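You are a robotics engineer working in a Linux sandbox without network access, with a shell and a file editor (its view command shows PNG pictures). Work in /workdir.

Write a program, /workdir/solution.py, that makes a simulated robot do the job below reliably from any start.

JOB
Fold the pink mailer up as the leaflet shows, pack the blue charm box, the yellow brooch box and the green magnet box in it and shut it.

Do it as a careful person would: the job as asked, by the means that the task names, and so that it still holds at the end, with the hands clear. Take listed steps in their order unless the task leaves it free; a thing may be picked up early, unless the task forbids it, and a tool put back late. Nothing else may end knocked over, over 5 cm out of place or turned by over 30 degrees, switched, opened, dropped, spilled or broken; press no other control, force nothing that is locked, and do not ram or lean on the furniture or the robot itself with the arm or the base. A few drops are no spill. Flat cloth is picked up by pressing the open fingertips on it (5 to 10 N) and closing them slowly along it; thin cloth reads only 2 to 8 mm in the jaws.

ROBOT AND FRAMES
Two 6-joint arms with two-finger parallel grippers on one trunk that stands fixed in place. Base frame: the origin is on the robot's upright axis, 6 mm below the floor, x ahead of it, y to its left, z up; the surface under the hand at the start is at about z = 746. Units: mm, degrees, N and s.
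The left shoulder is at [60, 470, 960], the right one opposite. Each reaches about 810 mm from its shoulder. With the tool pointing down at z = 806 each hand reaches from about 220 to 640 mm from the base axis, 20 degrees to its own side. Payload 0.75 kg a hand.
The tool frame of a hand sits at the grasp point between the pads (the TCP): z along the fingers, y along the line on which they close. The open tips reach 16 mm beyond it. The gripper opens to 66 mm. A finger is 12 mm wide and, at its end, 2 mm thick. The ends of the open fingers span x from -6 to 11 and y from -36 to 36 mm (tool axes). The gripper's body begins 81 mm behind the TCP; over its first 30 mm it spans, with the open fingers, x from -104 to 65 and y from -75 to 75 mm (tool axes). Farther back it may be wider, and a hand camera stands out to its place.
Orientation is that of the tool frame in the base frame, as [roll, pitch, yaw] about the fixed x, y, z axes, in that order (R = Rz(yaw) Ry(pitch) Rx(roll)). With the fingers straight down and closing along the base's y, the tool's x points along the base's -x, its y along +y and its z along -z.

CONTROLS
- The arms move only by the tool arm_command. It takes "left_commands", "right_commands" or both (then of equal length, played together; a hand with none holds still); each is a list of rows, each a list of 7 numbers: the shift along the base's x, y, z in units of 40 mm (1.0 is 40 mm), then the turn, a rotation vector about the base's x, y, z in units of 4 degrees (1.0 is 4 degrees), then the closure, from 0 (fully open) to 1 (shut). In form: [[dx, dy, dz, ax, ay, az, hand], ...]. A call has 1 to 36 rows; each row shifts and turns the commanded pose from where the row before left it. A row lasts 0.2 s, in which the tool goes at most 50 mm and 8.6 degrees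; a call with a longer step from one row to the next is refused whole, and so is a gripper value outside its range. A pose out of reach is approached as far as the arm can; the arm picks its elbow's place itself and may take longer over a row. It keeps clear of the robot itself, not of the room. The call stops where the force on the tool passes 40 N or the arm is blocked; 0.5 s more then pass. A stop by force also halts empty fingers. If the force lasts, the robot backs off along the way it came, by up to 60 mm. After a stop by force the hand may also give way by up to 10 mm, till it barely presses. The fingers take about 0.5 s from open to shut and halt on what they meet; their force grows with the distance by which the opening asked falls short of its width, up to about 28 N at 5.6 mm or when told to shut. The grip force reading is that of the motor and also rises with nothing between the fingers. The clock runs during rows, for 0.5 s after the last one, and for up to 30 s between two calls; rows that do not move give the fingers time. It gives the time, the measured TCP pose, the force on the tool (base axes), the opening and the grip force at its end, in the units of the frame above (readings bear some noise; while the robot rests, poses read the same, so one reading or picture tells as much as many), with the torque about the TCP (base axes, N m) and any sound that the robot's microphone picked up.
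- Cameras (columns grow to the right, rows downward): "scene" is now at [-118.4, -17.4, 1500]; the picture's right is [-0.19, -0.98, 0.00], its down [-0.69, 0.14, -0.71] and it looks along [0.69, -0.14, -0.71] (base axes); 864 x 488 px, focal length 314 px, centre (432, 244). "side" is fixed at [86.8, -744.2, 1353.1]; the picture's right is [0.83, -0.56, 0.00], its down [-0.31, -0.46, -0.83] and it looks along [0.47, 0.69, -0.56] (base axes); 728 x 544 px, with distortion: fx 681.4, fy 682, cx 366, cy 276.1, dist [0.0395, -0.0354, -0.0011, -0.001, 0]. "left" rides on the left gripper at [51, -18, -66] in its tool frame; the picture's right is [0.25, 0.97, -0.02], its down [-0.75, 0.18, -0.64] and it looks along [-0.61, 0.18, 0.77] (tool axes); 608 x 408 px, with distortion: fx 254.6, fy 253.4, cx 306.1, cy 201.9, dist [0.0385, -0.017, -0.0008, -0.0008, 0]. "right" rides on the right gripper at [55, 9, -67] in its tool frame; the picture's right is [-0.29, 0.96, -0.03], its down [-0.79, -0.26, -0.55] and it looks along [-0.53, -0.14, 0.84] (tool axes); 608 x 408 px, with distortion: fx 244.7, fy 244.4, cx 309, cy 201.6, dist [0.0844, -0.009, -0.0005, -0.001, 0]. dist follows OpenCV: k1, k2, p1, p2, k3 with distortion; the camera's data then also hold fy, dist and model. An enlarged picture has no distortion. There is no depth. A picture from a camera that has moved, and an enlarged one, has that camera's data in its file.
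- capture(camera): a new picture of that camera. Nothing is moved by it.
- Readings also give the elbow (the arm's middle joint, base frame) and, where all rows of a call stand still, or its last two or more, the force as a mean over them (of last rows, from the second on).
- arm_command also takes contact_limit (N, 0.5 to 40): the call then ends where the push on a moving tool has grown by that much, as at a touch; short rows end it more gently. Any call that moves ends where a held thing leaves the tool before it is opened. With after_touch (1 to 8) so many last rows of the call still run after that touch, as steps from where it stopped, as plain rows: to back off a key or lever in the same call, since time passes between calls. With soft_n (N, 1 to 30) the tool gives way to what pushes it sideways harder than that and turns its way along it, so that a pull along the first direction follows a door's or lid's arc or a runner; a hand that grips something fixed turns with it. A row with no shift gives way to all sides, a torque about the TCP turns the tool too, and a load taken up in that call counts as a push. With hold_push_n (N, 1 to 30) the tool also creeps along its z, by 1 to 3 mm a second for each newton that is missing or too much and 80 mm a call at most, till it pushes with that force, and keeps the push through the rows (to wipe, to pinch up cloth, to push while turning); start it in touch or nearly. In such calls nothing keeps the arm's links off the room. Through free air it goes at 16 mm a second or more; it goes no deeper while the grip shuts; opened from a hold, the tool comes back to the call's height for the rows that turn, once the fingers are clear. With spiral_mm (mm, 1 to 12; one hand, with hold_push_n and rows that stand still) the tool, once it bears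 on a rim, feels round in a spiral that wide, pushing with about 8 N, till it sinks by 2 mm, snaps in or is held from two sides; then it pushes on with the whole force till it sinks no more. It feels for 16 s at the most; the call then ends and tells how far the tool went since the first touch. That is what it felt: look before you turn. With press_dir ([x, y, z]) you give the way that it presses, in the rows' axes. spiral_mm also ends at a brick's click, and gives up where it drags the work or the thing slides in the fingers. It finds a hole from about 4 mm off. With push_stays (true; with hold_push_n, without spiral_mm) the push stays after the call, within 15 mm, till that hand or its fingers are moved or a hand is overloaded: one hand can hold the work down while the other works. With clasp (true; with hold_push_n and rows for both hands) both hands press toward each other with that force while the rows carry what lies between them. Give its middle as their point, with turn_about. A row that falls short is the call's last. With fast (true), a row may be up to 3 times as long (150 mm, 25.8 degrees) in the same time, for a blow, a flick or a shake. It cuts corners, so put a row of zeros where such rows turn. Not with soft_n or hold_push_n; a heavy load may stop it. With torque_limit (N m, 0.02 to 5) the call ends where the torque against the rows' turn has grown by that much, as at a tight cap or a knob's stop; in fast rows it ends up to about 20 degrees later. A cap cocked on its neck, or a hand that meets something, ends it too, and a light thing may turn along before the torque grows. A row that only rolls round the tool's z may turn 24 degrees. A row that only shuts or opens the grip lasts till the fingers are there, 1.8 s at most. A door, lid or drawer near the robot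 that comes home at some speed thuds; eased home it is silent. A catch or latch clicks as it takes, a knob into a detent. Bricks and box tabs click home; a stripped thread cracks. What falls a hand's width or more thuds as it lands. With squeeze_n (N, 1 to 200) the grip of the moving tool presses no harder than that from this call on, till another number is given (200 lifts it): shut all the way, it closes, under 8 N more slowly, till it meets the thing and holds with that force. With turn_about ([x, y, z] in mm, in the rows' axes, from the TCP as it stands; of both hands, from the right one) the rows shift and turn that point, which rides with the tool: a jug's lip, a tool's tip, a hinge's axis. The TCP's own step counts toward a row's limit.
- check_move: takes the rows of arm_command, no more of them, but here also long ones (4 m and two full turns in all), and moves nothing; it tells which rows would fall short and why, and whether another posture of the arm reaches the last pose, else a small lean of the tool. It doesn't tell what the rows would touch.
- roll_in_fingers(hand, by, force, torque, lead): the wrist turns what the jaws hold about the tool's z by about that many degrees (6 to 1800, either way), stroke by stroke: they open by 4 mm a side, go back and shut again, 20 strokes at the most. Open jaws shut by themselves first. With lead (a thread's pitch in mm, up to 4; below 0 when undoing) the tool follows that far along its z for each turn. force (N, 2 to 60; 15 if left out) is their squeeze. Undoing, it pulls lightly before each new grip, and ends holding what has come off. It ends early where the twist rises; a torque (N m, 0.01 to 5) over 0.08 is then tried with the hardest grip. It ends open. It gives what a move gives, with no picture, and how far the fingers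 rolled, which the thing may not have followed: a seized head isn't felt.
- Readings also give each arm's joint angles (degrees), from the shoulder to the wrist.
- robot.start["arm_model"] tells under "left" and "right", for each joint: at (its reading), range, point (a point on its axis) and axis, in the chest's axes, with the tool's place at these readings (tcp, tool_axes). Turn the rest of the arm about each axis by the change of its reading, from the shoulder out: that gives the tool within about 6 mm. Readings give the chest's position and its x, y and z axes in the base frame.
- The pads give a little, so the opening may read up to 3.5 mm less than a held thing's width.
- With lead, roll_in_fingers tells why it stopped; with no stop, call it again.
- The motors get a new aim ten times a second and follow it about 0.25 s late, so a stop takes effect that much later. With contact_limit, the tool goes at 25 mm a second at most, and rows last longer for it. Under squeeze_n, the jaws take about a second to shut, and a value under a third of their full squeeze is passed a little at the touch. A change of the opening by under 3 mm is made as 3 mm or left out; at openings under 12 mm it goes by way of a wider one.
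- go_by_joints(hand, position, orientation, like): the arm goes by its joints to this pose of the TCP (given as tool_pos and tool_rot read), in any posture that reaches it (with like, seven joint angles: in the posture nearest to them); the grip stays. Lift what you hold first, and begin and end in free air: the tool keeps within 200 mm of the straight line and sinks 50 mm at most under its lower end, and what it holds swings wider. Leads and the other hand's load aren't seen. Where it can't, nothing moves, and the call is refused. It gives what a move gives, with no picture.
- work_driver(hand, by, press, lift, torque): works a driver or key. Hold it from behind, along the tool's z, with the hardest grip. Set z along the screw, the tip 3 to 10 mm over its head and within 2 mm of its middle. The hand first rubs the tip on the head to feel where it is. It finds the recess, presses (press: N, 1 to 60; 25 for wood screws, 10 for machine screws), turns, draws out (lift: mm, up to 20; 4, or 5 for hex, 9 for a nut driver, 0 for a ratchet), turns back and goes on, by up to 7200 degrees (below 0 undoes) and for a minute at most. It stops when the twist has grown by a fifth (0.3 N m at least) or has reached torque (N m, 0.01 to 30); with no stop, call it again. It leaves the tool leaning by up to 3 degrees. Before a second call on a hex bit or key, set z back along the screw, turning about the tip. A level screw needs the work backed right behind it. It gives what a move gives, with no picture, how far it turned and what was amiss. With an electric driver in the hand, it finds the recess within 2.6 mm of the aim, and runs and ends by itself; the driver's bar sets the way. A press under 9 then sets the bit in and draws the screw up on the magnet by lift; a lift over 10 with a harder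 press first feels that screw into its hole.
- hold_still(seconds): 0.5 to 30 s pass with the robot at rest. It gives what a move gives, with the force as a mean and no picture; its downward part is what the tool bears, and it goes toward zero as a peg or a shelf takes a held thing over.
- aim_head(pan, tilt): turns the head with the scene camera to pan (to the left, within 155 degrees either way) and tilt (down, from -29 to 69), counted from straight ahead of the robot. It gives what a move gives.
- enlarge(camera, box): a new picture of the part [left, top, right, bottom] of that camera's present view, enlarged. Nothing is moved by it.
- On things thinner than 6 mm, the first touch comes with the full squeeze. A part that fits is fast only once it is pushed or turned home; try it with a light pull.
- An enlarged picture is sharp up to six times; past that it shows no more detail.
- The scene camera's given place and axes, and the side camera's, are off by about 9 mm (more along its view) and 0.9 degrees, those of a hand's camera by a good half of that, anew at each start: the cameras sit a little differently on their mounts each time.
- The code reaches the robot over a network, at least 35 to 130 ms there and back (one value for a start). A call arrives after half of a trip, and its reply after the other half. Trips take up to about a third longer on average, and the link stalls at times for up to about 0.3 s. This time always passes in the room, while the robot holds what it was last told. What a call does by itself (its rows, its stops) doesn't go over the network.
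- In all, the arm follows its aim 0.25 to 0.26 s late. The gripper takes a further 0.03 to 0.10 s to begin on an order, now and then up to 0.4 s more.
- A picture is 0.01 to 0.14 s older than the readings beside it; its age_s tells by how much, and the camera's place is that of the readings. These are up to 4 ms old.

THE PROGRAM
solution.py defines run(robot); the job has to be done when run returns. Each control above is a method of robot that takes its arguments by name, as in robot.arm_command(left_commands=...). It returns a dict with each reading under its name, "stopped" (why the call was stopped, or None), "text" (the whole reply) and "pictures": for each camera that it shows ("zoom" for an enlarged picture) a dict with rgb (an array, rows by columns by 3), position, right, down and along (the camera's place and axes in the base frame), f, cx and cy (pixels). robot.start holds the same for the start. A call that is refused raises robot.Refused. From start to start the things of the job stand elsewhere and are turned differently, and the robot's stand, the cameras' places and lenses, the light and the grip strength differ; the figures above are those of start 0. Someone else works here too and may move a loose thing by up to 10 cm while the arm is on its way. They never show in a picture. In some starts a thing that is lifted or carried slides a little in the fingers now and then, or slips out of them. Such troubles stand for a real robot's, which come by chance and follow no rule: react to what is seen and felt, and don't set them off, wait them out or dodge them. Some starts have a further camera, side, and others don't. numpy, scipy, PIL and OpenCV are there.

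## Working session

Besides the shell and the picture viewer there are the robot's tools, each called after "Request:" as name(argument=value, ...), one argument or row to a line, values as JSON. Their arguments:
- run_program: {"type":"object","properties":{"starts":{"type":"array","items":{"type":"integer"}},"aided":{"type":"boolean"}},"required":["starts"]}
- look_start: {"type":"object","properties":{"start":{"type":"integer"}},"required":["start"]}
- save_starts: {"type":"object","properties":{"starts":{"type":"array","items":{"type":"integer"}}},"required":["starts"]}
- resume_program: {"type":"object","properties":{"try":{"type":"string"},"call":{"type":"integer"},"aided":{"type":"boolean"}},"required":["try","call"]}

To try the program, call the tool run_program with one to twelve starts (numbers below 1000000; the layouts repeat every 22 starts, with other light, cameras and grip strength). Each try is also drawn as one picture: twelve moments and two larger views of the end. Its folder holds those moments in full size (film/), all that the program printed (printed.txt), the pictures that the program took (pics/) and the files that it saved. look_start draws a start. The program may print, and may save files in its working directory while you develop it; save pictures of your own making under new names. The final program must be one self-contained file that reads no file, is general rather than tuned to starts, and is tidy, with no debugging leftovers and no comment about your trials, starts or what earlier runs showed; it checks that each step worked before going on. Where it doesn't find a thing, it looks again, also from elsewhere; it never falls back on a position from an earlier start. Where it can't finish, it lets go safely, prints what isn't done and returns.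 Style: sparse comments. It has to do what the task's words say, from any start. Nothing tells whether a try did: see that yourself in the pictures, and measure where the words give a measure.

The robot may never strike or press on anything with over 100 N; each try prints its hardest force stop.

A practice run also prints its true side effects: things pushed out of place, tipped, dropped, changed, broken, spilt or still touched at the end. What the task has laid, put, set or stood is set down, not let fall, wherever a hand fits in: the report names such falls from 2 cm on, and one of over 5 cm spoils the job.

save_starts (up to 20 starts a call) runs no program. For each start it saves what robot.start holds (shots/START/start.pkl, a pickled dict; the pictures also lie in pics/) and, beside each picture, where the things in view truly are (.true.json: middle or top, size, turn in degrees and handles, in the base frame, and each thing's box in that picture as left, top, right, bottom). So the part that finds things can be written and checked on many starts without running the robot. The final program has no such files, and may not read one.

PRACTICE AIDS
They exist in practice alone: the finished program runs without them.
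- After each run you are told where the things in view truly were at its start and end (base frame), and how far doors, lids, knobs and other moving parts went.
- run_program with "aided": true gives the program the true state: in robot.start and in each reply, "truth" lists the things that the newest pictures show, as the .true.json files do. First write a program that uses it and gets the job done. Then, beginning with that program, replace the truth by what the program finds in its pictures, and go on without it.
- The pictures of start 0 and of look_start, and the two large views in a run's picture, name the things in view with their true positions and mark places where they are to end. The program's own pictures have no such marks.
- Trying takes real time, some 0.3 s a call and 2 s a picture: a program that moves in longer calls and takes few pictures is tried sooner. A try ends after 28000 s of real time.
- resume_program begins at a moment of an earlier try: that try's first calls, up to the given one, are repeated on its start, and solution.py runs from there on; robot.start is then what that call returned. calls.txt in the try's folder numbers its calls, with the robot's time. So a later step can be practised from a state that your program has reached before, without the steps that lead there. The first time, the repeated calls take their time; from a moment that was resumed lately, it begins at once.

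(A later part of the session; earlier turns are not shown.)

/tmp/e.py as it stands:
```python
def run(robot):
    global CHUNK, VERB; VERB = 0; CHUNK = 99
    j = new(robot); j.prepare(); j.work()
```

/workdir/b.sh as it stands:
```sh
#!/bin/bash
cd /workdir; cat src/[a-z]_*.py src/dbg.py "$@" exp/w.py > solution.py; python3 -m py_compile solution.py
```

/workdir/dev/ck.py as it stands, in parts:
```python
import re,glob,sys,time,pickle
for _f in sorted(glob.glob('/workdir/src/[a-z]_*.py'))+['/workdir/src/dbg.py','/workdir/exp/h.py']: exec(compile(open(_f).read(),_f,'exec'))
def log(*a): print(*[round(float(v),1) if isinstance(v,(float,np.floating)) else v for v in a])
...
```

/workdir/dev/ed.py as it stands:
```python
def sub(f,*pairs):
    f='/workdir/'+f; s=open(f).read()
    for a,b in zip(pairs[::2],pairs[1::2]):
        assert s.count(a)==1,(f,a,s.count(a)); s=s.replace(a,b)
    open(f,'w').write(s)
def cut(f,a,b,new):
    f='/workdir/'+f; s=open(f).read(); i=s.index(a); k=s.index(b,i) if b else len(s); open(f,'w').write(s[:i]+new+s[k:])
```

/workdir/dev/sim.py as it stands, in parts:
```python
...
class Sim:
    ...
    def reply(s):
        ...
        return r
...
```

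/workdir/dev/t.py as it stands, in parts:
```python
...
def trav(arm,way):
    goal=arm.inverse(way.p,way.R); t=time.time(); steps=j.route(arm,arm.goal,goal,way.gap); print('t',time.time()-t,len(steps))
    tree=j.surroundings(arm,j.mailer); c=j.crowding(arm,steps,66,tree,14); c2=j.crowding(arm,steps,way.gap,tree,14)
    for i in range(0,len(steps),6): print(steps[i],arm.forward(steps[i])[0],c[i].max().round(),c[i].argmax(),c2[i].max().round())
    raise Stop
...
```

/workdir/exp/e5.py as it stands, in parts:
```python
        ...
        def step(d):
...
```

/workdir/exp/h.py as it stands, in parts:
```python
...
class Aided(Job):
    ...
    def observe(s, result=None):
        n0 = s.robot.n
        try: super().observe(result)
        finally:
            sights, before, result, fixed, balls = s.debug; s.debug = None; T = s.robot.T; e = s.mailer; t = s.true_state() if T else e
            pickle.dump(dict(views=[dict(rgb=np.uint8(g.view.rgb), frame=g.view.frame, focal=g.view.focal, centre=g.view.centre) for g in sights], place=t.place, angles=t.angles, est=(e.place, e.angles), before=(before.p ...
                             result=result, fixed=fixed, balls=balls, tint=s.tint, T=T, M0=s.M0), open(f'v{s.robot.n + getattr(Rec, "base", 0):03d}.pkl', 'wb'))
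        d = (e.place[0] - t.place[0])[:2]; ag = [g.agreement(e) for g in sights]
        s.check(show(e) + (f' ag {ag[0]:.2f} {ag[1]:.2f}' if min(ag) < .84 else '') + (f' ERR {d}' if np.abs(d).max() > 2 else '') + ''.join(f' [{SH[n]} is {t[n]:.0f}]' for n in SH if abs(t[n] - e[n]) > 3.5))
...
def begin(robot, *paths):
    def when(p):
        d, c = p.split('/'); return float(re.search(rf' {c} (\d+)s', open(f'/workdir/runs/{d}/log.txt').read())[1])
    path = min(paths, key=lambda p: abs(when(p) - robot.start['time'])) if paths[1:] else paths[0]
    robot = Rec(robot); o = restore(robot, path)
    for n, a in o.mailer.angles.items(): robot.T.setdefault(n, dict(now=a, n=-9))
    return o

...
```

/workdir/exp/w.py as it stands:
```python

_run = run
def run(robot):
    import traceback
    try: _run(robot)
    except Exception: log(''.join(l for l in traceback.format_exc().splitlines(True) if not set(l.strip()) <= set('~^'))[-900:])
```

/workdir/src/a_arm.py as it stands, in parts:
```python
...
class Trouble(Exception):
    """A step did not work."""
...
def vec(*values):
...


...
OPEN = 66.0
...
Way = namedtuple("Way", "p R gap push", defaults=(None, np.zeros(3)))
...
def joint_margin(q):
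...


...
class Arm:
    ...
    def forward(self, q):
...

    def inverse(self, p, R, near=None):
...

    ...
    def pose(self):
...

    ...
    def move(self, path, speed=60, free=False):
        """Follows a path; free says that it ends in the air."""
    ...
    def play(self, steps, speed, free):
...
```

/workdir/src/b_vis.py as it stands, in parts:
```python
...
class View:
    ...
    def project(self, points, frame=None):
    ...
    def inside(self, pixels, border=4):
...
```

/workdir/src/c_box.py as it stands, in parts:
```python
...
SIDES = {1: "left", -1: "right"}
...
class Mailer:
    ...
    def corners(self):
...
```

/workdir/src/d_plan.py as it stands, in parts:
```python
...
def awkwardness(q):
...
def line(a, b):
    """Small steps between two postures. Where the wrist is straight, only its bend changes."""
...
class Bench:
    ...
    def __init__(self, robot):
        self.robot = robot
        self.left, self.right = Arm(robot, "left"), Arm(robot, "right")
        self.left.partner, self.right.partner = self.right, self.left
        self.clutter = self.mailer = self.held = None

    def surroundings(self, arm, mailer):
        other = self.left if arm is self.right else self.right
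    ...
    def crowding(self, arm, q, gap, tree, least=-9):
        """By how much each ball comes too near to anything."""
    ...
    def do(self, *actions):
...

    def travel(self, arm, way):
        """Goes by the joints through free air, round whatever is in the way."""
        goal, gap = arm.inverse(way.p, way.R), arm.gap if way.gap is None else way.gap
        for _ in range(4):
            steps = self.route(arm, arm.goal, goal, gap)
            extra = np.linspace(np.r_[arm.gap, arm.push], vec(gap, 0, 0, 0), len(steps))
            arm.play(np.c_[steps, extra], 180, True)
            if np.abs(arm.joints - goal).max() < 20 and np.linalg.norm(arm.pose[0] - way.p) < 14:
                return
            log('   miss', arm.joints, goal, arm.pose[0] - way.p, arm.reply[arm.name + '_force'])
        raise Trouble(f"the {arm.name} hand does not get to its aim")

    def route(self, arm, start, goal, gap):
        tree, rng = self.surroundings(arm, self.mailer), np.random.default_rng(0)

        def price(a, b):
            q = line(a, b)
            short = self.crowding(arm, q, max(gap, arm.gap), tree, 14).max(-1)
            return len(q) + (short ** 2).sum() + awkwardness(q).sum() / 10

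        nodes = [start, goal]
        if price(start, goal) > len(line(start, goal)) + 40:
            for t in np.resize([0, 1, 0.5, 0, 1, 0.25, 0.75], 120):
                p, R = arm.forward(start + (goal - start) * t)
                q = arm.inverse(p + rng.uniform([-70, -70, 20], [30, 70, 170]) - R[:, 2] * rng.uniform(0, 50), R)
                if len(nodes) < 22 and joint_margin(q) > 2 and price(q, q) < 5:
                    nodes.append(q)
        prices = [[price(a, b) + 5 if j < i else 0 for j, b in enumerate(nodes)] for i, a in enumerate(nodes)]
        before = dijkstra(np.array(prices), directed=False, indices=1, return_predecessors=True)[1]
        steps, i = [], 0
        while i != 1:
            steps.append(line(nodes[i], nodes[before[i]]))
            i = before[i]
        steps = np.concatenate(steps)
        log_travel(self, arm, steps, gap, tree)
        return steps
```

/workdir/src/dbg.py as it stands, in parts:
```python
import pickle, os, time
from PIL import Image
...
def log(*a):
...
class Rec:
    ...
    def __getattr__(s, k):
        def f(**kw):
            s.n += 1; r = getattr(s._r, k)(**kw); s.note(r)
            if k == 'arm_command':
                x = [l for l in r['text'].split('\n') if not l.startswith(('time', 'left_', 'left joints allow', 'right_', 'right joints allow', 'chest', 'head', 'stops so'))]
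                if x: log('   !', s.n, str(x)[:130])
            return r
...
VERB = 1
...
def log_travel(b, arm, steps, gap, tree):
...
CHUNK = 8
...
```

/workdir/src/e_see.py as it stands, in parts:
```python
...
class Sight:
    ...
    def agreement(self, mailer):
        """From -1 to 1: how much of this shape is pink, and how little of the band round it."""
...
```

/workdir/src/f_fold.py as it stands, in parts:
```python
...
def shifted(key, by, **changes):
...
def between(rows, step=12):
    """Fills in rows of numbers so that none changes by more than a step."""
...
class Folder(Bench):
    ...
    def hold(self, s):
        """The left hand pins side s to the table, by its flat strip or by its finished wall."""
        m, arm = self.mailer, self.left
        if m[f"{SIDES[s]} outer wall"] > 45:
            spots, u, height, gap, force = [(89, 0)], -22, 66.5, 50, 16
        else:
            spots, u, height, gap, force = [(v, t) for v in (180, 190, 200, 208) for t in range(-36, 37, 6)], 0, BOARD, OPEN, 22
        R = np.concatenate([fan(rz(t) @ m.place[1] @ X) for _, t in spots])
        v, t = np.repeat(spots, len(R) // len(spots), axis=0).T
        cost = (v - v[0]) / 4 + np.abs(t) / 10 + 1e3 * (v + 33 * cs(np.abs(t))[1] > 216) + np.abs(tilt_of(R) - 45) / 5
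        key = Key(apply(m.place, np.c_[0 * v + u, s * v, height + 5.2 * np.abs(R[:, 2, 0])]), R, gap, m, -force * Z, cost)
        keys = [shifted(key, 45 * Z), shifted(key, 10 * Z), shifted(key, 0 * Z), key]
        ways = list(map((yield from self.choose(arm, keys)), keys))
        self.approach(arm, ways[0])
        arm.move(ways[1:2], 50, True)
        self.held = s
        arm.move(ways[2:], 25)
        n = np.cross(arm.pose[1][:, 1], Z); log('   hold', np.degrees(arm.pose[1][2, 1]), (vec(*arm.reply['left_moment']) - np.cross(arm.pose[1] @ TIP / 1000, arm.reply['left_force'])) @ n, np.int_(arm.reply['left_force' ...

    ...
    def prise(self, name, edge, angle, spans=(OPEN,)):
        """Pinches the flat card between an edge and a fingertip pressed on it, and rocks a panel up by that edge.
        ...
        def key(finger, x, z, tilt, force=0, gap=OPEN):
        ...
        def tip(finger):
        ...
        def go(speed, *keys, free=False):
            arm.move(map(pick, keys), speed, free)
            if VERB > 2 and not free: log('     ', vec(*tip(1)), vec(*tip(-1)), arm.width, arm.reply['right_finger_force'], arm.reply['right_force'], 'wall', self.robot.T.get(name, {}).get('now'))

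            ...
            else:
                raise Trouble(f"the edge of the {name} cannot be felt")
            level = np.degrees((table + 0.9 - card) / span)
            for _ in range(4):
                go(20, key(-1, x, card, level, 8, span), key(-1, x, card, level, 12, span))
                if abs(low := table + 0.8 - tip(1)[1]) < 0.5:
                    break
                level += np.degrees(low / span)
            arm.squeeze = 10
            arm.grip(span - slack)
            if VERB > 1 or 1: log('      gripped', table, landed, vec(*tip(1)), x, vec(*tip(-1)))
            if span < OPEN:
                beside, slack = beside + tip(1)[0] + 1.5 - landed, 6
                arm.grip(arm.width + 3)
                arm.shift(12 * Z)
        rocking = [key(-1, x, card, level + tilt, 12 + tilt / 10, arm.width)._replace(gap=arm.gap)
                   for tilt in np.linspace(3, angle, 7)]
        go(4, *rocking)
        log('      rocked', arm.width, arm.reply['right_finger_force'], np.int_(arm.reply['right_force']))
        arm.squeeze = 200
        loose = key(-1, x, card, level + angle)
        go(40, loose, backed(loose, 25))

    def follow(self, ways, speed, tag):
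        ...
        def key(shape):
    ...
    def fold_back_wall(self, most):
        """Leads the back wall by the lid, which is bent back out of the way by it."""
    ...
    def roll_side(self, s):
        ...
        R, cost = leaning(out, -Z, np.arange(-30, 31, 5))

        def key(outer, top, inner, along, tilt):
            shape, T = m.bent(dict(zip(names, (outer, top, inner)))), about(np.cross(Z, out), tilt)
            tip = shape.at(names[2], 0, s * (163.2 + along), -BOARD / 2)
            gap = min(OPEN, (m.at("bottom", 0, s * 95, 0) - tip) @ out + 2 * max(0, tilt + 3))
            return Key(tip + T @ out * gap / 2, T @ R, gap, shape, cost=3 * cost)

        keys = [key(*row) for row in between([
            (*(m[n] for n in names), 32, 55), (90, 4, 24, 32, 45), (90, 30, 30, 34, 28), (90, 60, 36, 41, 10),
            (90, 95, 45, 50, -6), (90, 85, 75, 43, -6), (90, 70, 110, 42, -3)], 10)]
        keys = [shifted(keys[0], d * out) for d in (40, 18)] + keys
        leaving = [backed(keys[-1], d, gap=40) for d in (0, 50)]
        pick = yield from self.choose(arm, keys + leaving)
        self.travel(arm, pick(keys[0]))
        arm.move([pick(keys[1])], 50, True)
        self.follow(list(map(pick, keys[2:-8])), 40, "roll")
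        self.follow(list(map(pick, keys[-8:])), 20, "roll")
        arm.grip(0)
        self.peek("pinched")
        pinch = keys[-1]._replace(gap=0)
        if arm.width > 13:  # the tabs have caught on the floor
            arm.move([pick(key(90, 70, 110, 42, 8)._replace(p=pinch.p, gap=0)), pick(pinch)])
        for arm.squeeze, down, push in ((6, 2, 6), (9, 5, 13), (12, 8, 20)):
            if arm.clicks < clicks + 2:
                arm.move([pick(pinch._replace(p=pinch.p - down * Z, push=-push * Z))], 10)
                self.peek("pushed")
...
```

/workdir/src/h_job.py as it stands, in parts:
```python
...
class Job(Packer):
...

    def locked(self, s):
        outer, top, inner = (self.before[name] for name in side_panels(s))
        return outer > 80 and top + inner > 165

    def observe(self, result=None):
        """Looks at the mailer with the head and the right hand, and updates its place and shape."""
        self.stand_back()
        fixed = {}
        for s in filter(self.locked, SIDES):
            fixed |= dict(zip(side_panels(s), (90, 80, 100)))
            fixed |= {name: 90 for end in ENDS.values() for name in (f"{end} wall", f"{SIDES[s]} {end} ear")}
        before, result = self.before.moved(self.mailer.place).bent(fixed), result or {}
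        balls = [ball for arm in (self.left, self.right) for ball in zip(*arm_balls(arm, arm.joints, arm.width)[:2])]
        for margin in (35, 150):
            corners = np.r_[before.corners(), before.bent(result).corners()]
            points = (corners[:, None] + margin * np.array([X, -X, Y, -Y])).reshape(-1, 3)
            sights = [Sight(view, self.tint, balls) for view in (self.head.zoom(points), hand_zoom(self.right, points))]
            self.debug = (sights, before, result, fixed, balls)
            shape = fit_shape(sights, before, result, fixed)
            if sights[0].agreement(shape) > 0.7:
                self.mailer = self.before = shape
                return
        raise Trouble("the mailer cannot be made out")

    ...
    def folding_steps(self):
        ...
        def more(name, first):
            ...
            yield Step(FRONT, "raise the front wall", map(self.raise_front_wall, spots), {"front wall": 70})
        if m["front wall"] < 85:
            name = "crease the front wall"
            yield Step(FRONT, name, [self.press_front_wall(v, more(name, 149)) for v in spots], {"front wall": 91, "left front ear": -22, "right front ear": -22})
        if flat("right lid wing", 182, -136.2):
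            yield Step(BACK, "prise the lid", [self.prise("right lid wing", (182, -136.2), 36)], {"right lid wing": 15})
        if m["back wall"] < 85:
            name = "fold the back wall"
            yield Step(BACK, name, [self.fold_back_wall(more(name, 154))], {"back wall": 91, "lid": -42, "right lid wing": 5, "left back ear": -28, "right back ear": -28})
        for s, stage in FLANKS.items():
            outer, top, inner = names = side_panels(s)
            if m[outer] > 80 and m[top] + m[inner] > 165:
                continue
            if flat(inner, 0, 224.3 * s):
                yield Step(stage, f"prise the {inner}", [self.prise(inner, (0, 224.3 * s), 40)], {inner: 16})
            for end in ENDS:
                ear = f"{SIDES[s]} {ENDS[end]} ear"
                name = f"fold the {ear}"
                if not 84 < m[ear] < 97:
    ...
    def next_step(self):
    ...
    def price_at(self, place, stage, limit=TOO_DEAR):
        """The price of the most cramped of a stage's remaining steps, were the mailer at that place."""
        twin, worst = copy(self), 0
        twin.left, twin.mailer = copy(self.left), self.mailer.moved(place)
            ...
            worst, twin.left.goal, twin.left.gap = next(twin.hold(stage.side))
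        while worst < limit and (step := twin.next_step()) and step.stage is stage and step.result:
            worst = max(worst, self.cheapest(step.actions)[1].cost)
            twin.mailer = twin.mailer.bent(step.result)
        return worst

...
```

```bash
cd /workdir && cat > dev/t2.py <<'E'
exec(open('/workdir/dev/ed.py').read())
cut('src/d_plan.py','    def travel(self',None,'''    def travel(self, arm, way):
        """Goes by the joints through free air, round whatever is in the way."""
        goal, gap = arm.inverse(way.p, way.R), arm.gap if way.gap is None else way.gap
        for _ in range(4):
            arm.play(self.route(arm, goal, gap), 180, True)
            if np.abs(arm.joints - goal).max() < 20 and np.linalg.norm(arm.pose[0] - way.p) < 14:
                return
            log('   miss', arm.joints, goal, arm.pose[0] - way.p, arm.reply[arm.name + '_force'])
        raise Trouble(f"the {arm.name} hand does not get to its aim")

    def route(self, arm, goal, gap):
        """Steps of joint angles, opening and push. The opening changes on the first leg."""
        start, tree, rng = arm.goal, self.surroundings(arm, self.mailer), np.random.default_rng(0)

        def price(a, b):
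            q, gaps = line(a, b), {gap, arm.gap if b is start else gap}
            short = np.max([self.crowding(arm, q, g, tree, 14).max(-1) for g in gaps], axis=0)
            return len(q) + (short ** 2 + 10 * np.clip(short - 9, 0, None) ** 2).sum() + awkwardness(q).sum() / 10

        nodes = [start, goal]
        if price(goal, start) > len(line(start, goal)) + 40:
            for i, t in enumerate(np.resize([0, 1, 0.5, 0, 1, 0.25, 0.75], 120)):
                p, R = arm.forward(start + (goal - start) * t)
                aside = rng.uniform([-70, -70, 20], [30, 70, 170]) - R[:, 2] * rng.uniform(0, 50)
                q = arm.inverse(p + (aside if i > 1 else -40 * R[:, 2]), R)
                if len(nodes) < 22 and joint_margin(q) > 2 and price(q, q) < 5:
                    nodes.append(q)
        prices = [[price(a, b) + 5 if j < i else 0 for j, b in enumerate(nodes)] for i, a in enumerate(nodes)]
        before = dijkstra(np.array(prices), directed=False, indices=1, return_predecessors=True)[1]
        steps, i, extra = [], 0, np.r_[arm.gap, arm.push]
        while i != 1:
            leg = line(nodes[i], nodes[before[i]])
            steps.extend(np.c_[leg, np.linspace(extra, vec(gap, 0, 0, 0), len(leg))])
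            i, extra = before[i], steps[-1][6:]
        log_travel(self, arm, np.array(steps)[:, :6], gap, tree)
        return np.array(steps)


''')
sub('src/f_fold.py','''        self.held = s
        arm.move(ways[2:], 25)
''','''        arm.move([ways[2], ways[3]._replace(push=-11 * Z)], 25)
        felt = np.linalg.norm(arm.reply["left_force"])
        arm.move([ways[3]._replace(push=-np.clip(11 * 29 / felt, 11, force) * Z)], 25)
        self.held = s
''',"log('   hold', np","log('   hold', felt, np",
'''        keys = [key(*row) for row in between([
            (*(m[n] for n in names), 32, 55), (90, 4, 24, 32, 45), (90, 30, 30, 34, 28), (90, 60, 36, 41, 10),
            (90, 95, 45, 50, -6), (90, 85, 75, 43, -6), (90, 70, 110, 42, -3)], 10)]
        keys = [shifted(keys[0], d * out) for d in (40, 18)] + keys
''','''        rows = np.array([(47, 0, 22, 32, 55), (90, 4, 24, 32, 45), (90, 30, 30, 34, 28), (90, 60, 36, 41, 10),
                         (90, 95, 45, 50, -6), (90, 85, 75, 43, -6), (90, 70, 110, 42, -3)])
        now, totals = [m[n] for n in names], rows[:, :3].sum(1)
        first = now + [np.interp(sum(now), totals, column) for column in rows[:, 3:].T]
        keys = [key(*row) for row in between([first, *rows[totals > np.clip(sum(now), 100, 240)]], 10)]
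        keys = [shifted(keys[0], d * (out if sum(now) < 150 else Z)) for d in (40, 18)] + keys
''','''        self.follow(list(map(pick, keys[2:-8])), 40, "roll")
        self.follow(list(map(pick, keys[-8:])), 20, "roll")
''','''        self.follow(list(map(pick, keys[2:3] + keys[3:-8])), 40, "roll")
        self.follow(list(map(pick, keys[3:][-8:])), 20, "roll")
''','''        arm.squeeze = 200
        arm.move([Way(*arm.pose, 40)''','''        if arm.clicks >= clicks + 2:
            self.locked.add(s)
        arm.squeeze, self.mailer = 200, pinch.mailer
        arm.move([Way(*arm.pose, 40)''')
sub('src/d_plan.py','''        self.clutter = self.mailer = self.held = None
''','''        self.clutter = self.mailer = self.held = None
        self.locked = set()
''')
cut('src/h_job.py','    def locked(self','    def observe','')
sub('src/h_job.py','for s in filter(self.locked, SIDES):','for s in self.locked:',
'''            if sights[0].agreement(shape) > 0.7:''','''            if sights[0].agreement(shape) > 0.7 and sights[0].view.inside(sights[0].view.project(shape.corners())).mean() > 0.9:''',
'''            if m[outer] > 80 and m[top] + m[inner] > 165:''','''            if s in self.locked:''',
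'outer, top, inner = names','outer, _, inner = names',
'self.fold_back_wall(more(name, 154))','self.fold_back_wall(min(164, more(name, 159)))')
sub('exp/h.py','''        try: super().observe(result)
        finally:
''','''        super().observe(result)
        if 1:
''','''    for n, a in o.mailer''','''    if 'locked' not in o.__dict__: o.locked = {s for s in SIDES if o.mailer[SIDES[s] + ' outer wall'] > 80}
    for n, a in o.mailer''')
E
python3 dev/t2.py; sed -i 's/j.route(arm,arm.goal,goal,way.gap)/j.route(arm,goal,way.gap)[:,:6]/' dev/t.py; ./r.sh | tail -8
cat > l.sh <<'E'
#!/bin/bash
cd /workdir/runs; n=${2:-$(ls | cut -d_ -f1 | sort -n | tail -1)}; for d in ${n}_start${1:-*}; do echo "== $d"; cat $d/log.txt | grep -v '^cal .* 9 \|^M0\|^  File\|^    [a-z]*[:. ]\|^tint\|^   hold\|^   drag' | awk '/^> /{l=substr($0,3); gsub(/the /,"",l); next} /^  c[0-9]/{sub(/^ /,l); l=""} {print}' | python3 -c "
import sys,re
old={};pos=None
for l in sys.stdin:
    l=l.rstrip(); m=re.match(r'(.*) (c\d+) (\d+)s/\d+ \((\S+),(\S+)\) y(\S+)(.*)',l)
    if m:
        new={k:int(v) for k,v in re.findall(r' (\w+)=(-?\d+)',m[7])}; p=[int(x) for x in m.group(4,5,6)]
        l=m[1].replace('right ','R').replace('left ','L')+' '+m[2]
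        if not pos or max(abs(a-b) for a,b in zip(p,pos))>2: pos=p; l+=' %d,%d,%d'%tuple(p)
        l+=''.join(f' {k}={v}' for k,v in new.items() if abs(v-old.get(k,0))>5)+re.sub(r' \w+=-?\d+| ERR \[[^4-9]*\.\d* [^4-9]*\.\d* *\]','',m[7]); old=new
    print(l[:170])
"; done
E
./b.sh exp/h.py exp/e.py
```

```text
[  0.7   3.3 114.6  47.3  71.8 -45.9] [ 404.7 -329.7  224.1] 0.0 0 0.0
[ -0.3   2.4 121.7  53.6  67.2 -32.5] [ 395.4 -326.3  208.1] 0.0 0 0.0
[ -1.3   1.5 128.8  59.9  62.6 -19.2] [ 385.7 -326.3  191.1] 0.0 0 0.0
[ -2.4   0.5 136.   66.2  58.1  -5.8] [ 374.6 -329.9  172.6] 0.0 0 0.0
[ -3.4  -0.4 143.1  72.5  53.5   7.6] [ 360.8 -337.   152.3] 0.0 0 0.0
[ -4.4  -1.3 150.2  78.8  49.   21. ] [ 343.  -347.2  130.4] 0.0 0 0.0
[ -5.4  -2.2 157.4  85.1  44.4  34.3] [ 319.9 -359.9  107.3] 0.0 0 0.0
[  0.    3.7 156.   95.1  43.   27.5] [ 329.4 -342.3   92.7] 0.0 0 0.0
```

Request:
run_program(
  starts=[22,23,25,26,29,35],
  aided=true,
)

```text
start 22: the program ran to its end; ended at 313 s after 142 calls; force stops 0; side effects: mailer left inner is still touched; picture: runs/069_start22/film.png
truly, at the start (base frame, mm): pink mailer middle [407.0, -212.0, 747.0], turned -87.0 degrees; blue charm box middle [514.0, 93.0, 759.0], turned -51.0 degrees; pink mailer inside top [411.0, -212.0, 749.0], turned -87.0 degrees; yellow brooch box middle [340.0, 71.0, 759.0], turned -22.0 degrees; green magnet box middle [420.0, 90.0, 759.0], turned 131.0 degrees; white order tray middle [423.0, 79.0, 752.0], turned -85.0 degrees; pink mailer left inner wall middle [397.0, -18.0, 747.0], turned to 0.0 degrees (shut 90.0, open 0.0); pink mailer left wall top middle [398.0, -52.0, 747.0], turned to 0.0 degrees (shut 90.0, open 0.0); pink mailer left outer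 wall middle [400.0, -87.0, 747.0], turned to -0.0 degrees (shut 90.0, open 0.0); pink mailer front wall middle [320.0, -217.0, 747.0], turned to 0.0 degrees (shut 90.0, open 0.0); pink mailer left front ear middle [314.0, -102.0, 747.0], turned to -0.0 degrees (shut 90.0, open 0.0); apple doll arm middle [542.0, 261.0, 767.0], turned -87.0 degrees; pink mailer left back ear middle [487.0, -92.0, 747.0], turned to 0.0 degrees (shut 90.0, open 0.0); pink mailer right front ear middle [327.0, -332.0, 747.0], turned to -0.0 degrees (shut 90.0, open 0.0); pink mailer back wall middle [495.0, -207.0, 747.0], turned to -0.0 degrees (shut 90.0, open 0.0); pink mailer right outer wall middle [414.0, -337.0, 747.0], turned to -0.0 degrees (shut 90.0, open 0.0)
truly, at the end (base frame, mm): pink mailer middle [407.0, -212.0, 747.0], turned -87.0 degrees; blue charm box middle [514.0, 93.0, 759.0], turned -51.0 degrees; pink mailer inside top [411.0, -211.0, 749.0], turned -87.0 degrees; yellow brooch box middle [340.0, 71.0, 759.0], turned -22.0 degrees; green magnet box middle [420.0, 90.0, 759.0], turned 131.0 degrees; pink mailer left inner wall middle [397.0, -18.0, 747.0], turned to 0.4 degrees (shut 90.0, open 0.0); pink mailer left wall top middle [398.0, -52.0, 747.0], turned to -0.3 degrees (shut 90.0, open 0.0); pink mailer left outer wall middle [400.0, -87.0, 747.0], turned to -0.1 degrees (shut 90.0, open 0.0); white order tray middle [423.0, 79.0, 752.0], turned -85.0 degrees; pink mailer left front ear middle [314.0, -101.0, 747.0], turned to -0.0 degrees (shut 90.0, open 0.0); pink mailer left back ear middle [487.0, -92.0, 747.0], turned to -0.0 degrees (shut 90.0, open 0.0); pink mailer left lid wing middle [576.0, -97.0, 747.0], turned to -0.0 degrees (shut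 90.0, open 0.0); pink mailer front wall middle [319.0, -216.0, 747.0], turned to 0.0 degrees (shut 90.0, open 0.0); pink mailer back wall middle [495.0, -207.0, 747.0], turned to -0.0 degrees (shut 90.0, open 0.0); pink mailer lid middle [581.0, -202.0, 747.0], turned to 0.0 degrees (shut 90.0, open 0.0); pink mailer right inner wall middle [417.0, -405.0, 747.0], turned to -0.0 degrees (shut 90.0, open 0.0)
truly, parts that move: pink mailer left inner wall turns from 90 (shut) to 0 (open) degrees: 0 at the start, 0 to 0.4 on the way, 0.4 at the end; pink mailer left wall top turns from 90 (shut) to 0 (open) degrees: 0 at the start, -0.4 to 0 on the way, -0.3 at the end; pink mailer left outer wall turns from 90 (shut) to 0 (open) degrees: -0 at the start, -0.1 to -0 on the way, -0.1 at the end; pink mailer front wall turns from 90 (shut) to 0 (open) degrees: 0 at the start, -0.1 to 0 on the way, 0 at the end; pink mailer left front ear turns from 90 (shut) to 0 (open) degrees: -0 at the start, -0 to -0 on the way, -0 at the end; pink mailer left back ear turns from 90 (shut) to 0 (open) degrees: 0 at the start, 0 to 0 on the way, -0 at the end; pink mailer right front ear turns from 90 (shut) to 0 (open) degrees: -0 at the start, -0 to 0.9 on the way, 0.9 at the end; pink mailer back wall turns from 90 (shut) to 0 (open) degrees: -0 at the start, -0 to -0 on the way, -0 at the end

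start 23: the simulator could not run this start; take another

start 25: the simulator could not run this start; take another

start 26: the program ran to its end; ended at 317 s after 131 calls; force stops 0; side effects: mailer left inner is still touched; picture: runs/069_start26/film.png
truly, at the start (base frame, mm): pink mailer middle [352.0, -175.0, 738.0], turned -107.0 degrees; blue charm box middle [356.0, 130.0, 749.0], turned -27.0 degrees; pink mailer inside top [356.0, -176.0, 739.0], turned -107.0 degrees; yellow brooch box middle [432.0, 106.0, 749.0], turned 86.0 degrees; green magnet box middle [269.0, 134.0, 749.0], turned 88.0 degrees; white order tray middle [344.0, 126.0, 742.0], turned -96.0 degrees; pink mailer left inner wall middle [410.0, 11.0, 738.0], turned to 0.0 degrees (shut 90.0, open 0.0); pink mailer back wall middle [436.0, -201.0, 738.0], turned to -0.0 degrees (shut 90.0, open 0.0); pink mailer left wall top middle [400.0, -22.0, 738.0], turned to 0.0 degrees (shut 90.0, open 0.0); pink mailer left front ear middle [304.0, -39.0, 738.0], turned to -0.0 degrees (shut 90.0, open 0.0); pink mailer front wall middle [268.0, -148.0, 738.0], turned to 0.0 degrees (shut 90.0, open 0.0); pink mailer left outer wall middle [389.0, -55.0, 738.0], turned to -0.0 degrees (shut 90.0, open 0.0); pink mailer right outer wall middle [314.0, -294.0, 738.0], turned to -0.0 degrees (shut 90.0, open 0.0); pink mailer right back ear middle [400.0, -310.0, 738.0], turned to 0.0 degrees (shut 90.0, open 0.0); pink mailer left back ear middle [469.0, -91.0, 738.0], turned to 0.0 degrees (shut 90.0, open 0.0); pink mailer right front ear middle [235.0, -258.0, 738.0], turned to -0.0 degrees (shut 90.0, open 0.0)
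truly, at the end (base frame, mm): pink mailer middle [353.0, -182.0, 738.0], turned -109.0 degrees; blue charm box middle [356.0, 130.0, 749.0], turned -27.0 degrees; pink mailer inside top [357.0, -183.0, 739.0], turned -109.0 degrees; yellow brooch box middle [432.0, 106.0, 749.0], turned 86.0 degrees; green magnet box middle [269.0, 134.0, 749.0], turned 88.0 degrees; pink mailer left inner wall middle [415.0, 2.0, 738.0], turned to 0.3 degrees (shut 90.0, open 0.0); pink mailer left wall top middle [404.0, -30.0, 738.0], turned to -0.3 degrees (shut 90.0, open 0.0); pink mailer left outer wall middle [393.0, -64.0, 738.0], turned to -0.0 degrees (shut 90.0, open 0.0); pink mailer left back ear middle [472.0, -101.0, 738.0], turned to 0.0 degrees (shut 90.0, open 0.0); pink mailer left front ear middle [308.0, -45.0, 738.0], turned to 0.1 degrees (shut 90.0, open 0.0); white order tray middle [344.0, 126.0, 742.0], turned -96.0 degrees; pink mailer left lid wing middle [552.0, -138.0, 738.0], turned to 0.0 degrees (shut 90.0, open 0.0); pink mailer front wall middle [270.0, -154.0, 738.0], turned to 0.0 degrees (shut 90.0, open 0.0); pink mailer back wall middle [437.0, -210.0, 738.0], turned to -0.0 degrees (shut 90.0, open 0.0); pink mailer lid middle [518.0, -238.0, 738.0], turned to 0.0 degrees (shut 90.0, open 0.0); pink mailer right back ear middle [398.0, -319.0, 738.0], turned to 0.0 degrees (shut 90.0, open 0.0)
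truly, parts that move: pink mailer left inner wall turns from 90 (shut) to 0 (open) degrees: 0 at the start, 0 to 0.3 on the way, 0.3 at the end; pink mailer back wall turns from 90 (shut) to 0 (open) degrees: -0 at the start, -0 to -0 on the way, -0 at the end; pink mailer left wall top turns from 90 (shut) to 0 (open) degrees: 0 at the start, -0.3 to 0 on the way, -0.3 at the end; pink mailer left front ear turns from 90 (shut) to 0 (open) degrees: -0 at the start, -0 to 0.5 on the way, 0.1 at the end; pink mailer front wall turns from 90 (shut) to 0 (open) degrees: 0 at the start, 0 to 0.7 on the way, 0 at the end; pink mailer left outer wall turns from 90 (shut) to 0 (open) degrees: -0 at the start, -0 to -0 on the way, -0 at the end; pink mailer right outer wall turns from 90 (shut) to 0 (open) degrees: -0 at the start, -0 to -0 on the way, -0 at the end; pink mailer right back ear turns from 90 (shut) to 0 (open) degrees: 0 at the start, 0 to 0 on the way, 0 at the end

start 29: the simulator could not run this start; take another

start 35: the program ran to its end; ended at 329 s after 151 calls; force stops 0; side effects: mailer left inner is still touched; picture: runs/069_start35/film.png
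truly, at the start (base frame, mm): pink mailer middle [353.0, -433.0, 751.0], turned -53.0 degrees; blue charm box middle [414.0, 86.0, 762.0], turned 133.0 degrees; pink mailer inside top [356.0, -430.0, 752.0], turned -53.0 degrees; yellow brooch box middle [371.0, 16.0, 762.0], turned 30.0 degrees; green magnet box middle [333.0, -46.0, 762.0], turned -44.0 degrees; white order tray middle [360.0, 26.0, 756.0], turned -29.0 degrees; apple doll arm middle [547.0, 88.0, 770.0], turned -104.0 degrees; red hat flower middle [609.0, 21.0, 767.0], turned -104.0 degrees; pink mailer left lid wing middle [429.0, -243.0, 751.0], turned to 0.0 degrees (shut 90.0, open 0.0); pink doll bodice middle [577.0, 159.0, 774.0], turned -104.0 degrees; pink mailer left front ear middle [215.0, -394.0, 751.0], turned to -0.0 degrees (shut 90.0, open 0.0); pink mailer left outer wall middle [278.0, -333.0, 751.0], turned to -0.0 degrees (shut 90.0, open 0.0); pink mailer left back ear middle [353.0, -289.0, 751.0], turned to 0.0 degrees (shut 90.0, open 0.0); yellow doll collar middle [628.0, 82.0, 765.0], turned -104.0 degrees; pink mailer left wall top middle [256.0, -305.0, 751.0], turned to 0.0 degrees (shut 90.0, open 0.0); pink mailer front wall middle [283.0, -486.0, 751.0], turned to 0.0 degrees (shut 90.0, open 0.0)
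truly, at the end (base frame, mm): pink mailer middle [345.0, -364.0, 751.0], turned -68.0 degrees; blue charm box middle [414.0, 86.0, 762.0], turned 133.0 degrees; pink mailer inside top [349.0, -363.0, 752.0], turned -68.0 degrees; yellow brooch box middle [371.0, 16.0, 762.0], turned 30.0 degrees; green magnet box middle [333.0, -46.0, 762.0], turned -44.0 degrees; pink mailer left inner wall middle [273.0, -184.0, 751.0], turned to 0.3 degrees (shut 90.0, open 0.0); pink mailer left wall top middle [286.0, -216.0, 751.0], turned to -0.3 degrees (shut 90.0, open 0.0); pink mailer left outer wall middle [299.0, -248.0, 751.0], turned to -0.0 degrees (shut 90.0, open 0.0); pink mailer left back ear middle [383.0, -225.0, 751.0], turned to 0.0 degrees (shut 90.0, open 0.0); pink mailer left front ear middle [222.0, -289.0, 751.0], turned to -0.0 degrees (shut 90.0, open 0.0); pink mailer left lid wing middle [469.0, -202.0, 751.0], turned to 0.0 degrees (shut 90.0, open 0.0); pink mailer back wall middle [427.0, -332.0, 751.0], turned to -0.0 degrees (shut 90.0, open 0.0); pink mailer front wall middle [263.0, -397.0, 751.0], turned to 0.0 degrees (shut 90.0, open 0.0); white order tray middle [360.0, 26.0, 756.0], turned -29.0 degrees; pink mailer lid middle [507.0, -300.0, 751.0], turned to 0.0 degrees (shut 90.0, open 0.0); pink mailer right inner wall middle [416.0, -545.0, 751.0], turned to -0.0 degrees (shut 90.0, open 0.0)
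truly, parts that move: pink mailer left lid wing turns from 90 (shut) to 0 (open) degrees: 0 at the start, 0 to 0 on the way, 0 at the end; pink mailer left front ear turns from 90 (shut) to 0 (open) degrees: -0 at the start, -0 to -0 on the way, -0 at the end; pink mailer left outer wall turns from 90 (shut) to 0 (open) degrees: -0 at the start, -0.3 to -0 on the way, -0 at the end; pink mailer left back ear turns from 90 (shut) to 0 (open) degrees: 0 at the start, 0 to 0 on the way, 0 at the end; pink mailer left wall top turns from 90 (shut) to 0 (open) degrees: 0 at the start, -0.3 to 0 on the way, -0.3 at the end; pink mailer front wall turns from 90 (shut) to 0 (open) degrees: 0 at the start, -0.2 to 0 on the way, 0 at the end; pink mailer left inner wall turns from 90 (shut) to 0 (open) degrees: 0 at the start, 0 to 0.4 on the way, 0.3 at the end; pink mailer back wall turns from 90 (shut) to 0 (open) degrees: -0 at the start, -0 to -0 on the way, -0 at the end
```

```bash
cd /workdir; ls runs | tail -8; cat runs/069_start22/log.txt | cut -c1-170 | tail -32; grep -v '^cal' runs/069_start35/log.txt | cut -c1-150 | sed -n '5,22p'
```

```text
067_start26
068_start26
069_start22
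069_start23
069_start25
069_start26
069_start29
069_start35
cal right 9 [0.9 1.1 0.6 1.4 0.7 1.  1.4 0.4 1.4] [  8.8 -24.8  -2.1   0.3  -0.5   0.7  -0.2   0.5  -0.    3.3   0.9  -1.2  -0.1  -0.2   0.3  -0.3  -0.2   0. ]
  c29 58s/46 (410,-225) y5 Lfe=3 Lbe=-2 Rfe=2 Ri=2
  place front wall 23.56 [ 410.3 -224.7    0. ] 4.67
cal left 9 [1.  1.  0.7 0.7 0.8 0.6 1.2 1.  1.2] [ -8.9 -25.8  -7.9   0.3  -0.1   0.6   0.2   0.   -0.   -3.7   0.3  -0.4  -0.2   0.1   0.1   0.1  -0.1  -0. ]
  c50 101s/80 (410,-225) y5 Lfe=3 Lbe=-2 Rfe=2 Ri=2
> prise the front wall
   hold 18.67 0.3 -0.31 [ 0  0 27] [-2.2 -0.6 -0.7]
  c56 115s/93 (410,-225) y5 Lfe=3 Lbe=-2 Rfe=2 Ri=2
> prise the front wall
      gripped -0.13 8.34 [1.3 0.6] -43.77 [-41.6   2.5]
      gripped -0.28 2.65 [0.8 0.2] -64.47 [-64.4   2.4]
      rocked 57.0 0.0 [-11  -5  24]
  c82 178s/177 (410,-225) y5 Lfe=3 Lbe=-2 Rfe=2 Ri=2
> prise the front wall
      gripped -0.23 9.8 [1.4 0.5] -42.26 [-41.2   2.5]
      gripped -0.24 4.63 [1.7 0.4] -62.45 [-62.    2.6]
      rocked 56.3 0.0 [-12  -5  23]
  c112 245s/267 (410,-225) y5 Lfe=3 Lbe=-2 Rfe=2 Ri=2
> prise the front wall
      gripped -0.14 9.3 [2.1 0.3] -43.14 [-41.5   2.5]
      gripped -0.25 5.16 [1.8 0.2] -61.81 [-61.8   2.3]
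      rocked 56.5 0.0 [-11  -5  26]
  c142 312s/350 (410,-224) y4 Lfe=3 Lbe=-2 Rfe=3 Ri=2
Traceback (most recent call last):
  File "solution.py", line 1826, in run
    try: _run(robot)
  File "solution.py", line 1821, in run
    j = new(robot); j.prepare(); j.work()
  File "solution.py", line 1679, in work
    raise Trouble(f"could not {step.name}")
<run_path>.Trouble: could not prise the front wall

   drag 0.58 [13.5, -1.9, 8.3] [-3.4  1.4  0.4] [  -0. -126.    3.]
  c37 73s/69 (358,-371) y22 Lbe=-4 ERR [ 2.1 -1.6]
  place front wall 33.02 [ 358.  -371.5    0. ] 21.75
  c58 111s/100 (358,-371) y22 Lbe=-4 ERR [ 2.1 -1.5]
> prise the front wall
   hold 19.47 0.27 0.5 [ 2 -7 24] [-2.5  0.7 -0.4]
  c64 126s/114 (357,-370) y21 Lbe=-4 Lo=-2 ERR [ 2.1 -0.5] [Lbe is 0]
> prise the front wall
      gripped 0.43 8.22 [2.2 1.1] -41.36 [-39.9   2.9]
      gripped 0.34 6.74 [2.9 0.8] -60.09 [-59.6   3. ]
      rocked 58.0 0.0 [-13   0  25]
  c94 194s/204 (356,-370) y21 Lbe=-4 Lo=-2 Rbe=-2 ERR [ 2.6 -1.1] [Lbe is 0]
> prise the front wall
      gripped 0.18 6.68 [1.7 0.7] -42.52 [-42.2   3.1]
      gripped 0.39 4.44 [1.3 1. ] -63.01 [-62.8   3.1]
      rocked 57.8 0.1 [-9  1 25]
  c120 256s/283 (356,-369) y21 Lbe=-4 Lo=-3 Rfe=3 Rbe=-2 [Lbe is 0]
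> prise the front wall
```

```bash
cd /workdir && for s in 23 25 29; do echo == $s; ls -lt --time-style=full-iso runs/069_start$s | head -6 | cut -c25-; tail -6 runs/069_start$s/log.txt | cut -c1-170; tail -3 runs/069_start$s/calls.txt | cut -c1-200; done; ls -lt --time-style=full-iso runs/069_start22 | head -4 | cut -c25-; ls -l --time-style=full-iso solution.py; nproc; uptime; ps aux --sort=-%cpu | head -5 | cut -c1-160
```

```text
== 23

    1882 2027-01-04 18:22:33.026598406 +0000 log.txt
  564949 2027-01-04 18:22:33.024811134 +0000 c150.pkl
 2031400 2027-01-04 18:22:33.017444599 +0000 v150.pkl
    4096 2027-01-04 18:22:26.700696221 +0000 pics
  564706 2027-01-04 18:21:09.439641270 +0000 c135.pkl
      gripped -0.15 5.73 [-0.1  0.5] -60.97 [-60.6   2.6]
      rocked 56.3 6.1 [-22 -10  26]
  c135 338s/387 (365,-154) y-20 Lfe=-14 Lbe=-2 Rfe=-13 Ro=2 Rt=-2 Ri=2 Rw=18
> fold the back wall
  c150 399s/471 (357,-154) y-22 B=86 lid=-44 tuck=-2 Lfe=-13 Lbe=-34 Lo=2 Rfe=-13 Rbe=-31 Ro=2 Rt=-2 Ri=2
> prise the right inner wall
== 25

    2850 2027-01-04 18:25:44.503180556 +0000 log.txt
  565161 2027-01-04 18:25:44.500634858 +0000 c201.pkl
 2031193 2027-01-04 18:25:44.490317141 +0000 v201.pkl
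    4096 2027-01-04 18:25:38.576281461 +0000 pics
  565143 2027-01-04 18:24:16.771326589 +0000 c186.pkl
      gripped -0.15 2.68 [-0.2  0.3] -63.78 [-63.6   2.3]
      rocked 57.0 7.6 [-18  -9  24]
  c186 447s/561 (412,-239) y-11 Lfe=-19 Lbe=-2 Rfe=-21 Rbe=-2 Rw=17
> fold the back wall
  c201 506s/649 (407,-239) y-13 lid=-47 tuck=-3 Lfe=-19 Lbe=-32 Rfe=-21 Rbe=-29
> prise the right inner wall
== 29

    1672 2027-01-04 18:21:47.597874152 +0000 log.txt
  565140 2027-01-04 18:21:47.596997092 +0000 c142.pkl
 2030759 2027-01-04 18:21:47.590965067 +0000 v142.pkl
    4096 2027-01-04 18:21:43.562074986 +0000 pics
  565062 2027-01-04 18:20:25.179167087 +0000 c127.pkl
      gripped -0.21 4.18 [-0.4  0.4] -62.87 [-62.4   2.7]
      rocked 56.3 7.1 [-16  -6  23]
  c127 303s/343 (397,-249) y-15 Lfe=-26 Lbe=-4 Lo=-2 Rfe=-19 Ro=3 Rt=-4 Ri=4 Rw=18 [Lfe is -20] [Lbe is 1]
> fold the back wall
  c142 363s/426 (389,-249) y-16 B=86 lid=-46 Lfe=-26 Lbe=-32 Lw=3 Rfe=-19 Rbe=-32 Ro=4 Rt=-4 Ri=3 Rw=2 [Lfe is -20]
> prise the right inner wall

    4096 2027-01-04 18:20:49.783168125 +0000 film
    1624 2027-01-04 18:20:29.565036519 +0000 log.txt
  564849 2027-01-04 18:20:29.561244586 +0000 c142.pkl
-rw-r--r-- 1 agent agent 91619 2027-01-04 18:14:23.943151851 +0000 solution.py
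2
 02:19:33 up 14:10,  0 users,  load average: 0.02, 0.10, 0.93
USER       PID %CPU %MEM    VSZ   RSS TTY      STAT START   TIME COMMAND
root         1  0.2  0.3  66168 13624 ?        S<Ll Jan04   2:09 /process_api --firecracker-init --addr 0.0.0.0:2024 --max-ws-buffer-size 32768 --block-local-co
root        15  0.0  0.0      0     0 ?        I    Jan04   0:03 [rcu_preempt]
root      9493  0.0  0.0      0     0 ?        I    Jan04   0:01 [kworker/0:2-events]tail: cannot open 'runs/069_start23/calls.txt' for reading: No such file or directory
tail: cannot open 'runs/069_start25/calls.txt' for reading: No such file or directory
tail: cannot open 'runs/069_start29/calls.txt' for reading: No such file or directory
```

```bash
cd /workdir && cat > dev/t2.py <<'E'
exec(open('/workdir/dev/ed.py').read())
sub('src/h_job.py','''        while worst < limit and (step := twin.next_step()) and step.stage is stage and step.result:
            worst = max(''','''        while worst < limit and (step := twin.next_step()) and step.stage is stage and step.name not in priced:
            priced.add(step.name)
            worst = max(''','twin, worst = copy(self), 0','twin, worst, priced = copy(self), 0, set()')
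sub('src/dbg.py','''            s.n += 1; r =''','''            faulthandler.dump_traceback_later(300, exit=True, file=_WD)
            if time.time() - _T0 > 3000: log('WATCHDOG'); raise SystemExit
            s.n += 1; r =''','import pickle, os, time','import pickle, os, time, faulthandler\n_WD = open("watchdog.txt", "a")')
E
python3 dev/t2.py; grep -n 'while ' src/[a-z]_*.py; for s in 23 25 29 26; do echo == $s; grep -A14 -m1 'prise the front' runs/069_start$s/log.txt | grep 'hold\|gripped\|rocked\| c[0-9]' | cut -c1-90; done; grep 'hold\|gripped\|rocked\| c[0-9]' runs/068_start26/log.txt | cut -c1-100
```

```text
src/a_arm.py:268:        while commands:
src/b_vis.py:259:    while 0 < len(chosen) < 9:
src/b_vis.py:262:    while chosen:
src/d_plan.py:177:        while i != 1:
src/e_see.py:119:            while (trial := sights[0].merit(m.shifted(*change))) > best:
src/f_fold.py:340:        """One finger pushes the lid over while the other steers its flap behind the front wall."""
src/h_job.py:128:        while worst < limit and (step := twin.next_step()) and step.stage is stage and step.name not in priced:
src/h_job.py:183:        while step := self.next_step():
== 23
   hold 20.15 0.38 -0.64 [ 9 -6 24] [ 0.5 -0.8 -0.7]
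  c74 160s/146 (349,-148) y-25 Lfe=3 Lbe=-2 Rfe=3 Rbe=-2 ERR [ 2.4 -1.8]
      gripped 2.32 3.31 [1.5 2.7] -48.78 [-50.1   4.6]
      gripped 2.15 2.26 [1.5 3. ] -64.99 [-64.4   4.9]
      rocked 57.9 0.0 [-7 -7 23]
  c99 227s/236 (349,-148) y-25 F=7 Lfe=2 Lbe=-2 Rfe=3 Rbe=-2
  c110 258s/282 (364,-156) y-20 F=60 Lbe=-2 Rfe=-2 Rbe=-2 Rt=-2 ERR [ 1.6 -2.5]
  c122 300s/338 (364,-155) y-20 Lfe=-14 Lbe=-2 Rfe=-14 Rbe=-2 Rt=-2 Ri=3
== 25
   hold 17.41 0.06 0.46 [ 0  0 24] [-1.   0.1 -0.2]
  c57 107s/89 (403,-238) y-14 Lfe=3 Lbe=-2 Rfe=3 Rbe=-2
      gripped -0.01 5.04 [2.1 1.1] -44.82 [-44.4   2.4]
      gripped -0.05 3.96 [1.7 1.2] -62.91 [-62.5   2.4]
      rocked 57.0 0.0 [-11  -4  25]
  c81 164s/169 (403,-237) y-14 Lfe=3 Lbe=-2 Rfe=3 Rbe=-2
      gripped -0.08 6.21 [1.4 0.7] -43.84 [-43.5   2.6]
      gripped -0.0 5.39 [2.2 0.8] -61.6 [-60.9   2.5]
      rocked 57.0 0.1 [-9 -4 24]
  c107 226s/258 (403,-237) y-14 Lfe=3 Lbe=-2 Rfe=3 Rbe=-2
      gripped 0.1 5.28 [2.  0.7] -44.29 [-43.7   2.4]
== 29
   hold 17.74 0.04 -0.05 [ 4 -6 24] [-1.3 -0.1  0.3]
  c65 131s/116 (394,-251) y-16 Lfe=2 Lbe=-2 Rfe=3
      gripped -0.09 6.29 [1.9 0.8] -43.67 [-43.4   2.7]
      gripped -0.24 4.91 [1.5 0.3] -61.95 [-62.1   2.5]
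      rocked 60.5 1.5 [-15  -6  29]
  c91 193s/198 (394,-250) y-16 F=15 Lbe=-2 Rfe=3
  c102 225s/242 (397,-249) y-15 F=71 Lfe=-4 Lbe=-6 Lo=-3 Rfe=3 Ri=4 [Lfe is -0] [Lbe is 1]
  c114 266s/295 (397,-250) y-15 tuck=2 Lfe=-26 Lbe=-5 Lo=-2 Rfe=-19 Rt=-2 Ri=4 [Lfe is -20
== 26
   hold 21.01 0.34 -0.77 [10 -8 23] [ 0.7 -0.3 -0.5]
  c64 134s/123 (338,-181) y-19 Lfe=3 Rfe=3 Rbe=-2
      gripped 2.6 4.81 [1.1 3.6] -46.91 [-46.1   5.6]
      gripped 2.61 1.75 [1.2 2.9] -65.14 [-65.1   5.3]
      rocked 58.6 0.1 [-7 -6 22]
  c86 195s/204 (338,-181) y-19 Lfe=3 Rfe=3 Rbe=-2
      gripped 2.79 3.2 [1.  3.5] -48.37 [-48.3   5.3]
      gripped 2.8 2.16 [1.2 3.1] -64.62 [-64.2   5.3]
      rocked 58.0 0.2 [-6 -4 23]
  c108 257s/288 (339,-181) y-19 Lfe=3 Rfe=3 Rbe=-2
      gripped 2.81 4.78 [1.2 3.2] -46.43 [-46.6   5.2]
      gripped 2.43 3.92 [1.3 3.5] -47.59 [-47.7   5.2]
      gripped 2.33 2.96 [1.6 2.9] -63.58 [-62.6   5.1]
      rocked 61.1 3.5 [-11  -9  26]
```

```bash
cd /workdir && cat > dev/t2.py <<'E'
exec(open('/workdir/dev/ed.py').read())
sub('src/f_fold.py','arm.squeeze = 10\n','arm.squeeze = 10 if span < OPEN else SQ\n','- landed, 6','- landed, SLACK',
"        go(4, *rocking)\n","        for i in range(0, 7, RC): go(4, *rocking[i:i + RC])\n",
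"np.int_(arm.reply['right_force']))\n        arm.squeeze = 200\n        loose","np.int_(arm.reply['right_force']), self.robot.T.get(name, {}).get('now'))\n        arm.squeeze = 200\n        loose",
"if VERB > 2 and not free:","if VERB > 2 and speed < 5:","x, vec(*tip(-1)))","x, vec(*tip(-1)), arm.reply['right_finger_force'], arm.reply['right_force'])")
open('/workdir/src/dbg.py','a').write('SQ, SLACK, RC = 10, 6, 7\n')
E
python3 dev/t2.py; cat > exp/e1.py <<'E'
def run(robot):
    global CHUNK, VERB, SQ, SLACK, RC; VERB = 3; CHUNK = 99
    j = begin(robot, '069_start22/c56')
    for SQ, SLACK, RC in ((10, 6, 1), (18, 9, 1), (18, 9, 7), (6, 9, 2)):
        log('==', SQ, SLACK, RC)
        j.do(j.prise("front wall", (-116.5, -100), 13, (48, OPEN)))
E
./b.sh exp/h.py exp/e1.py
```

```text
(no output)
```

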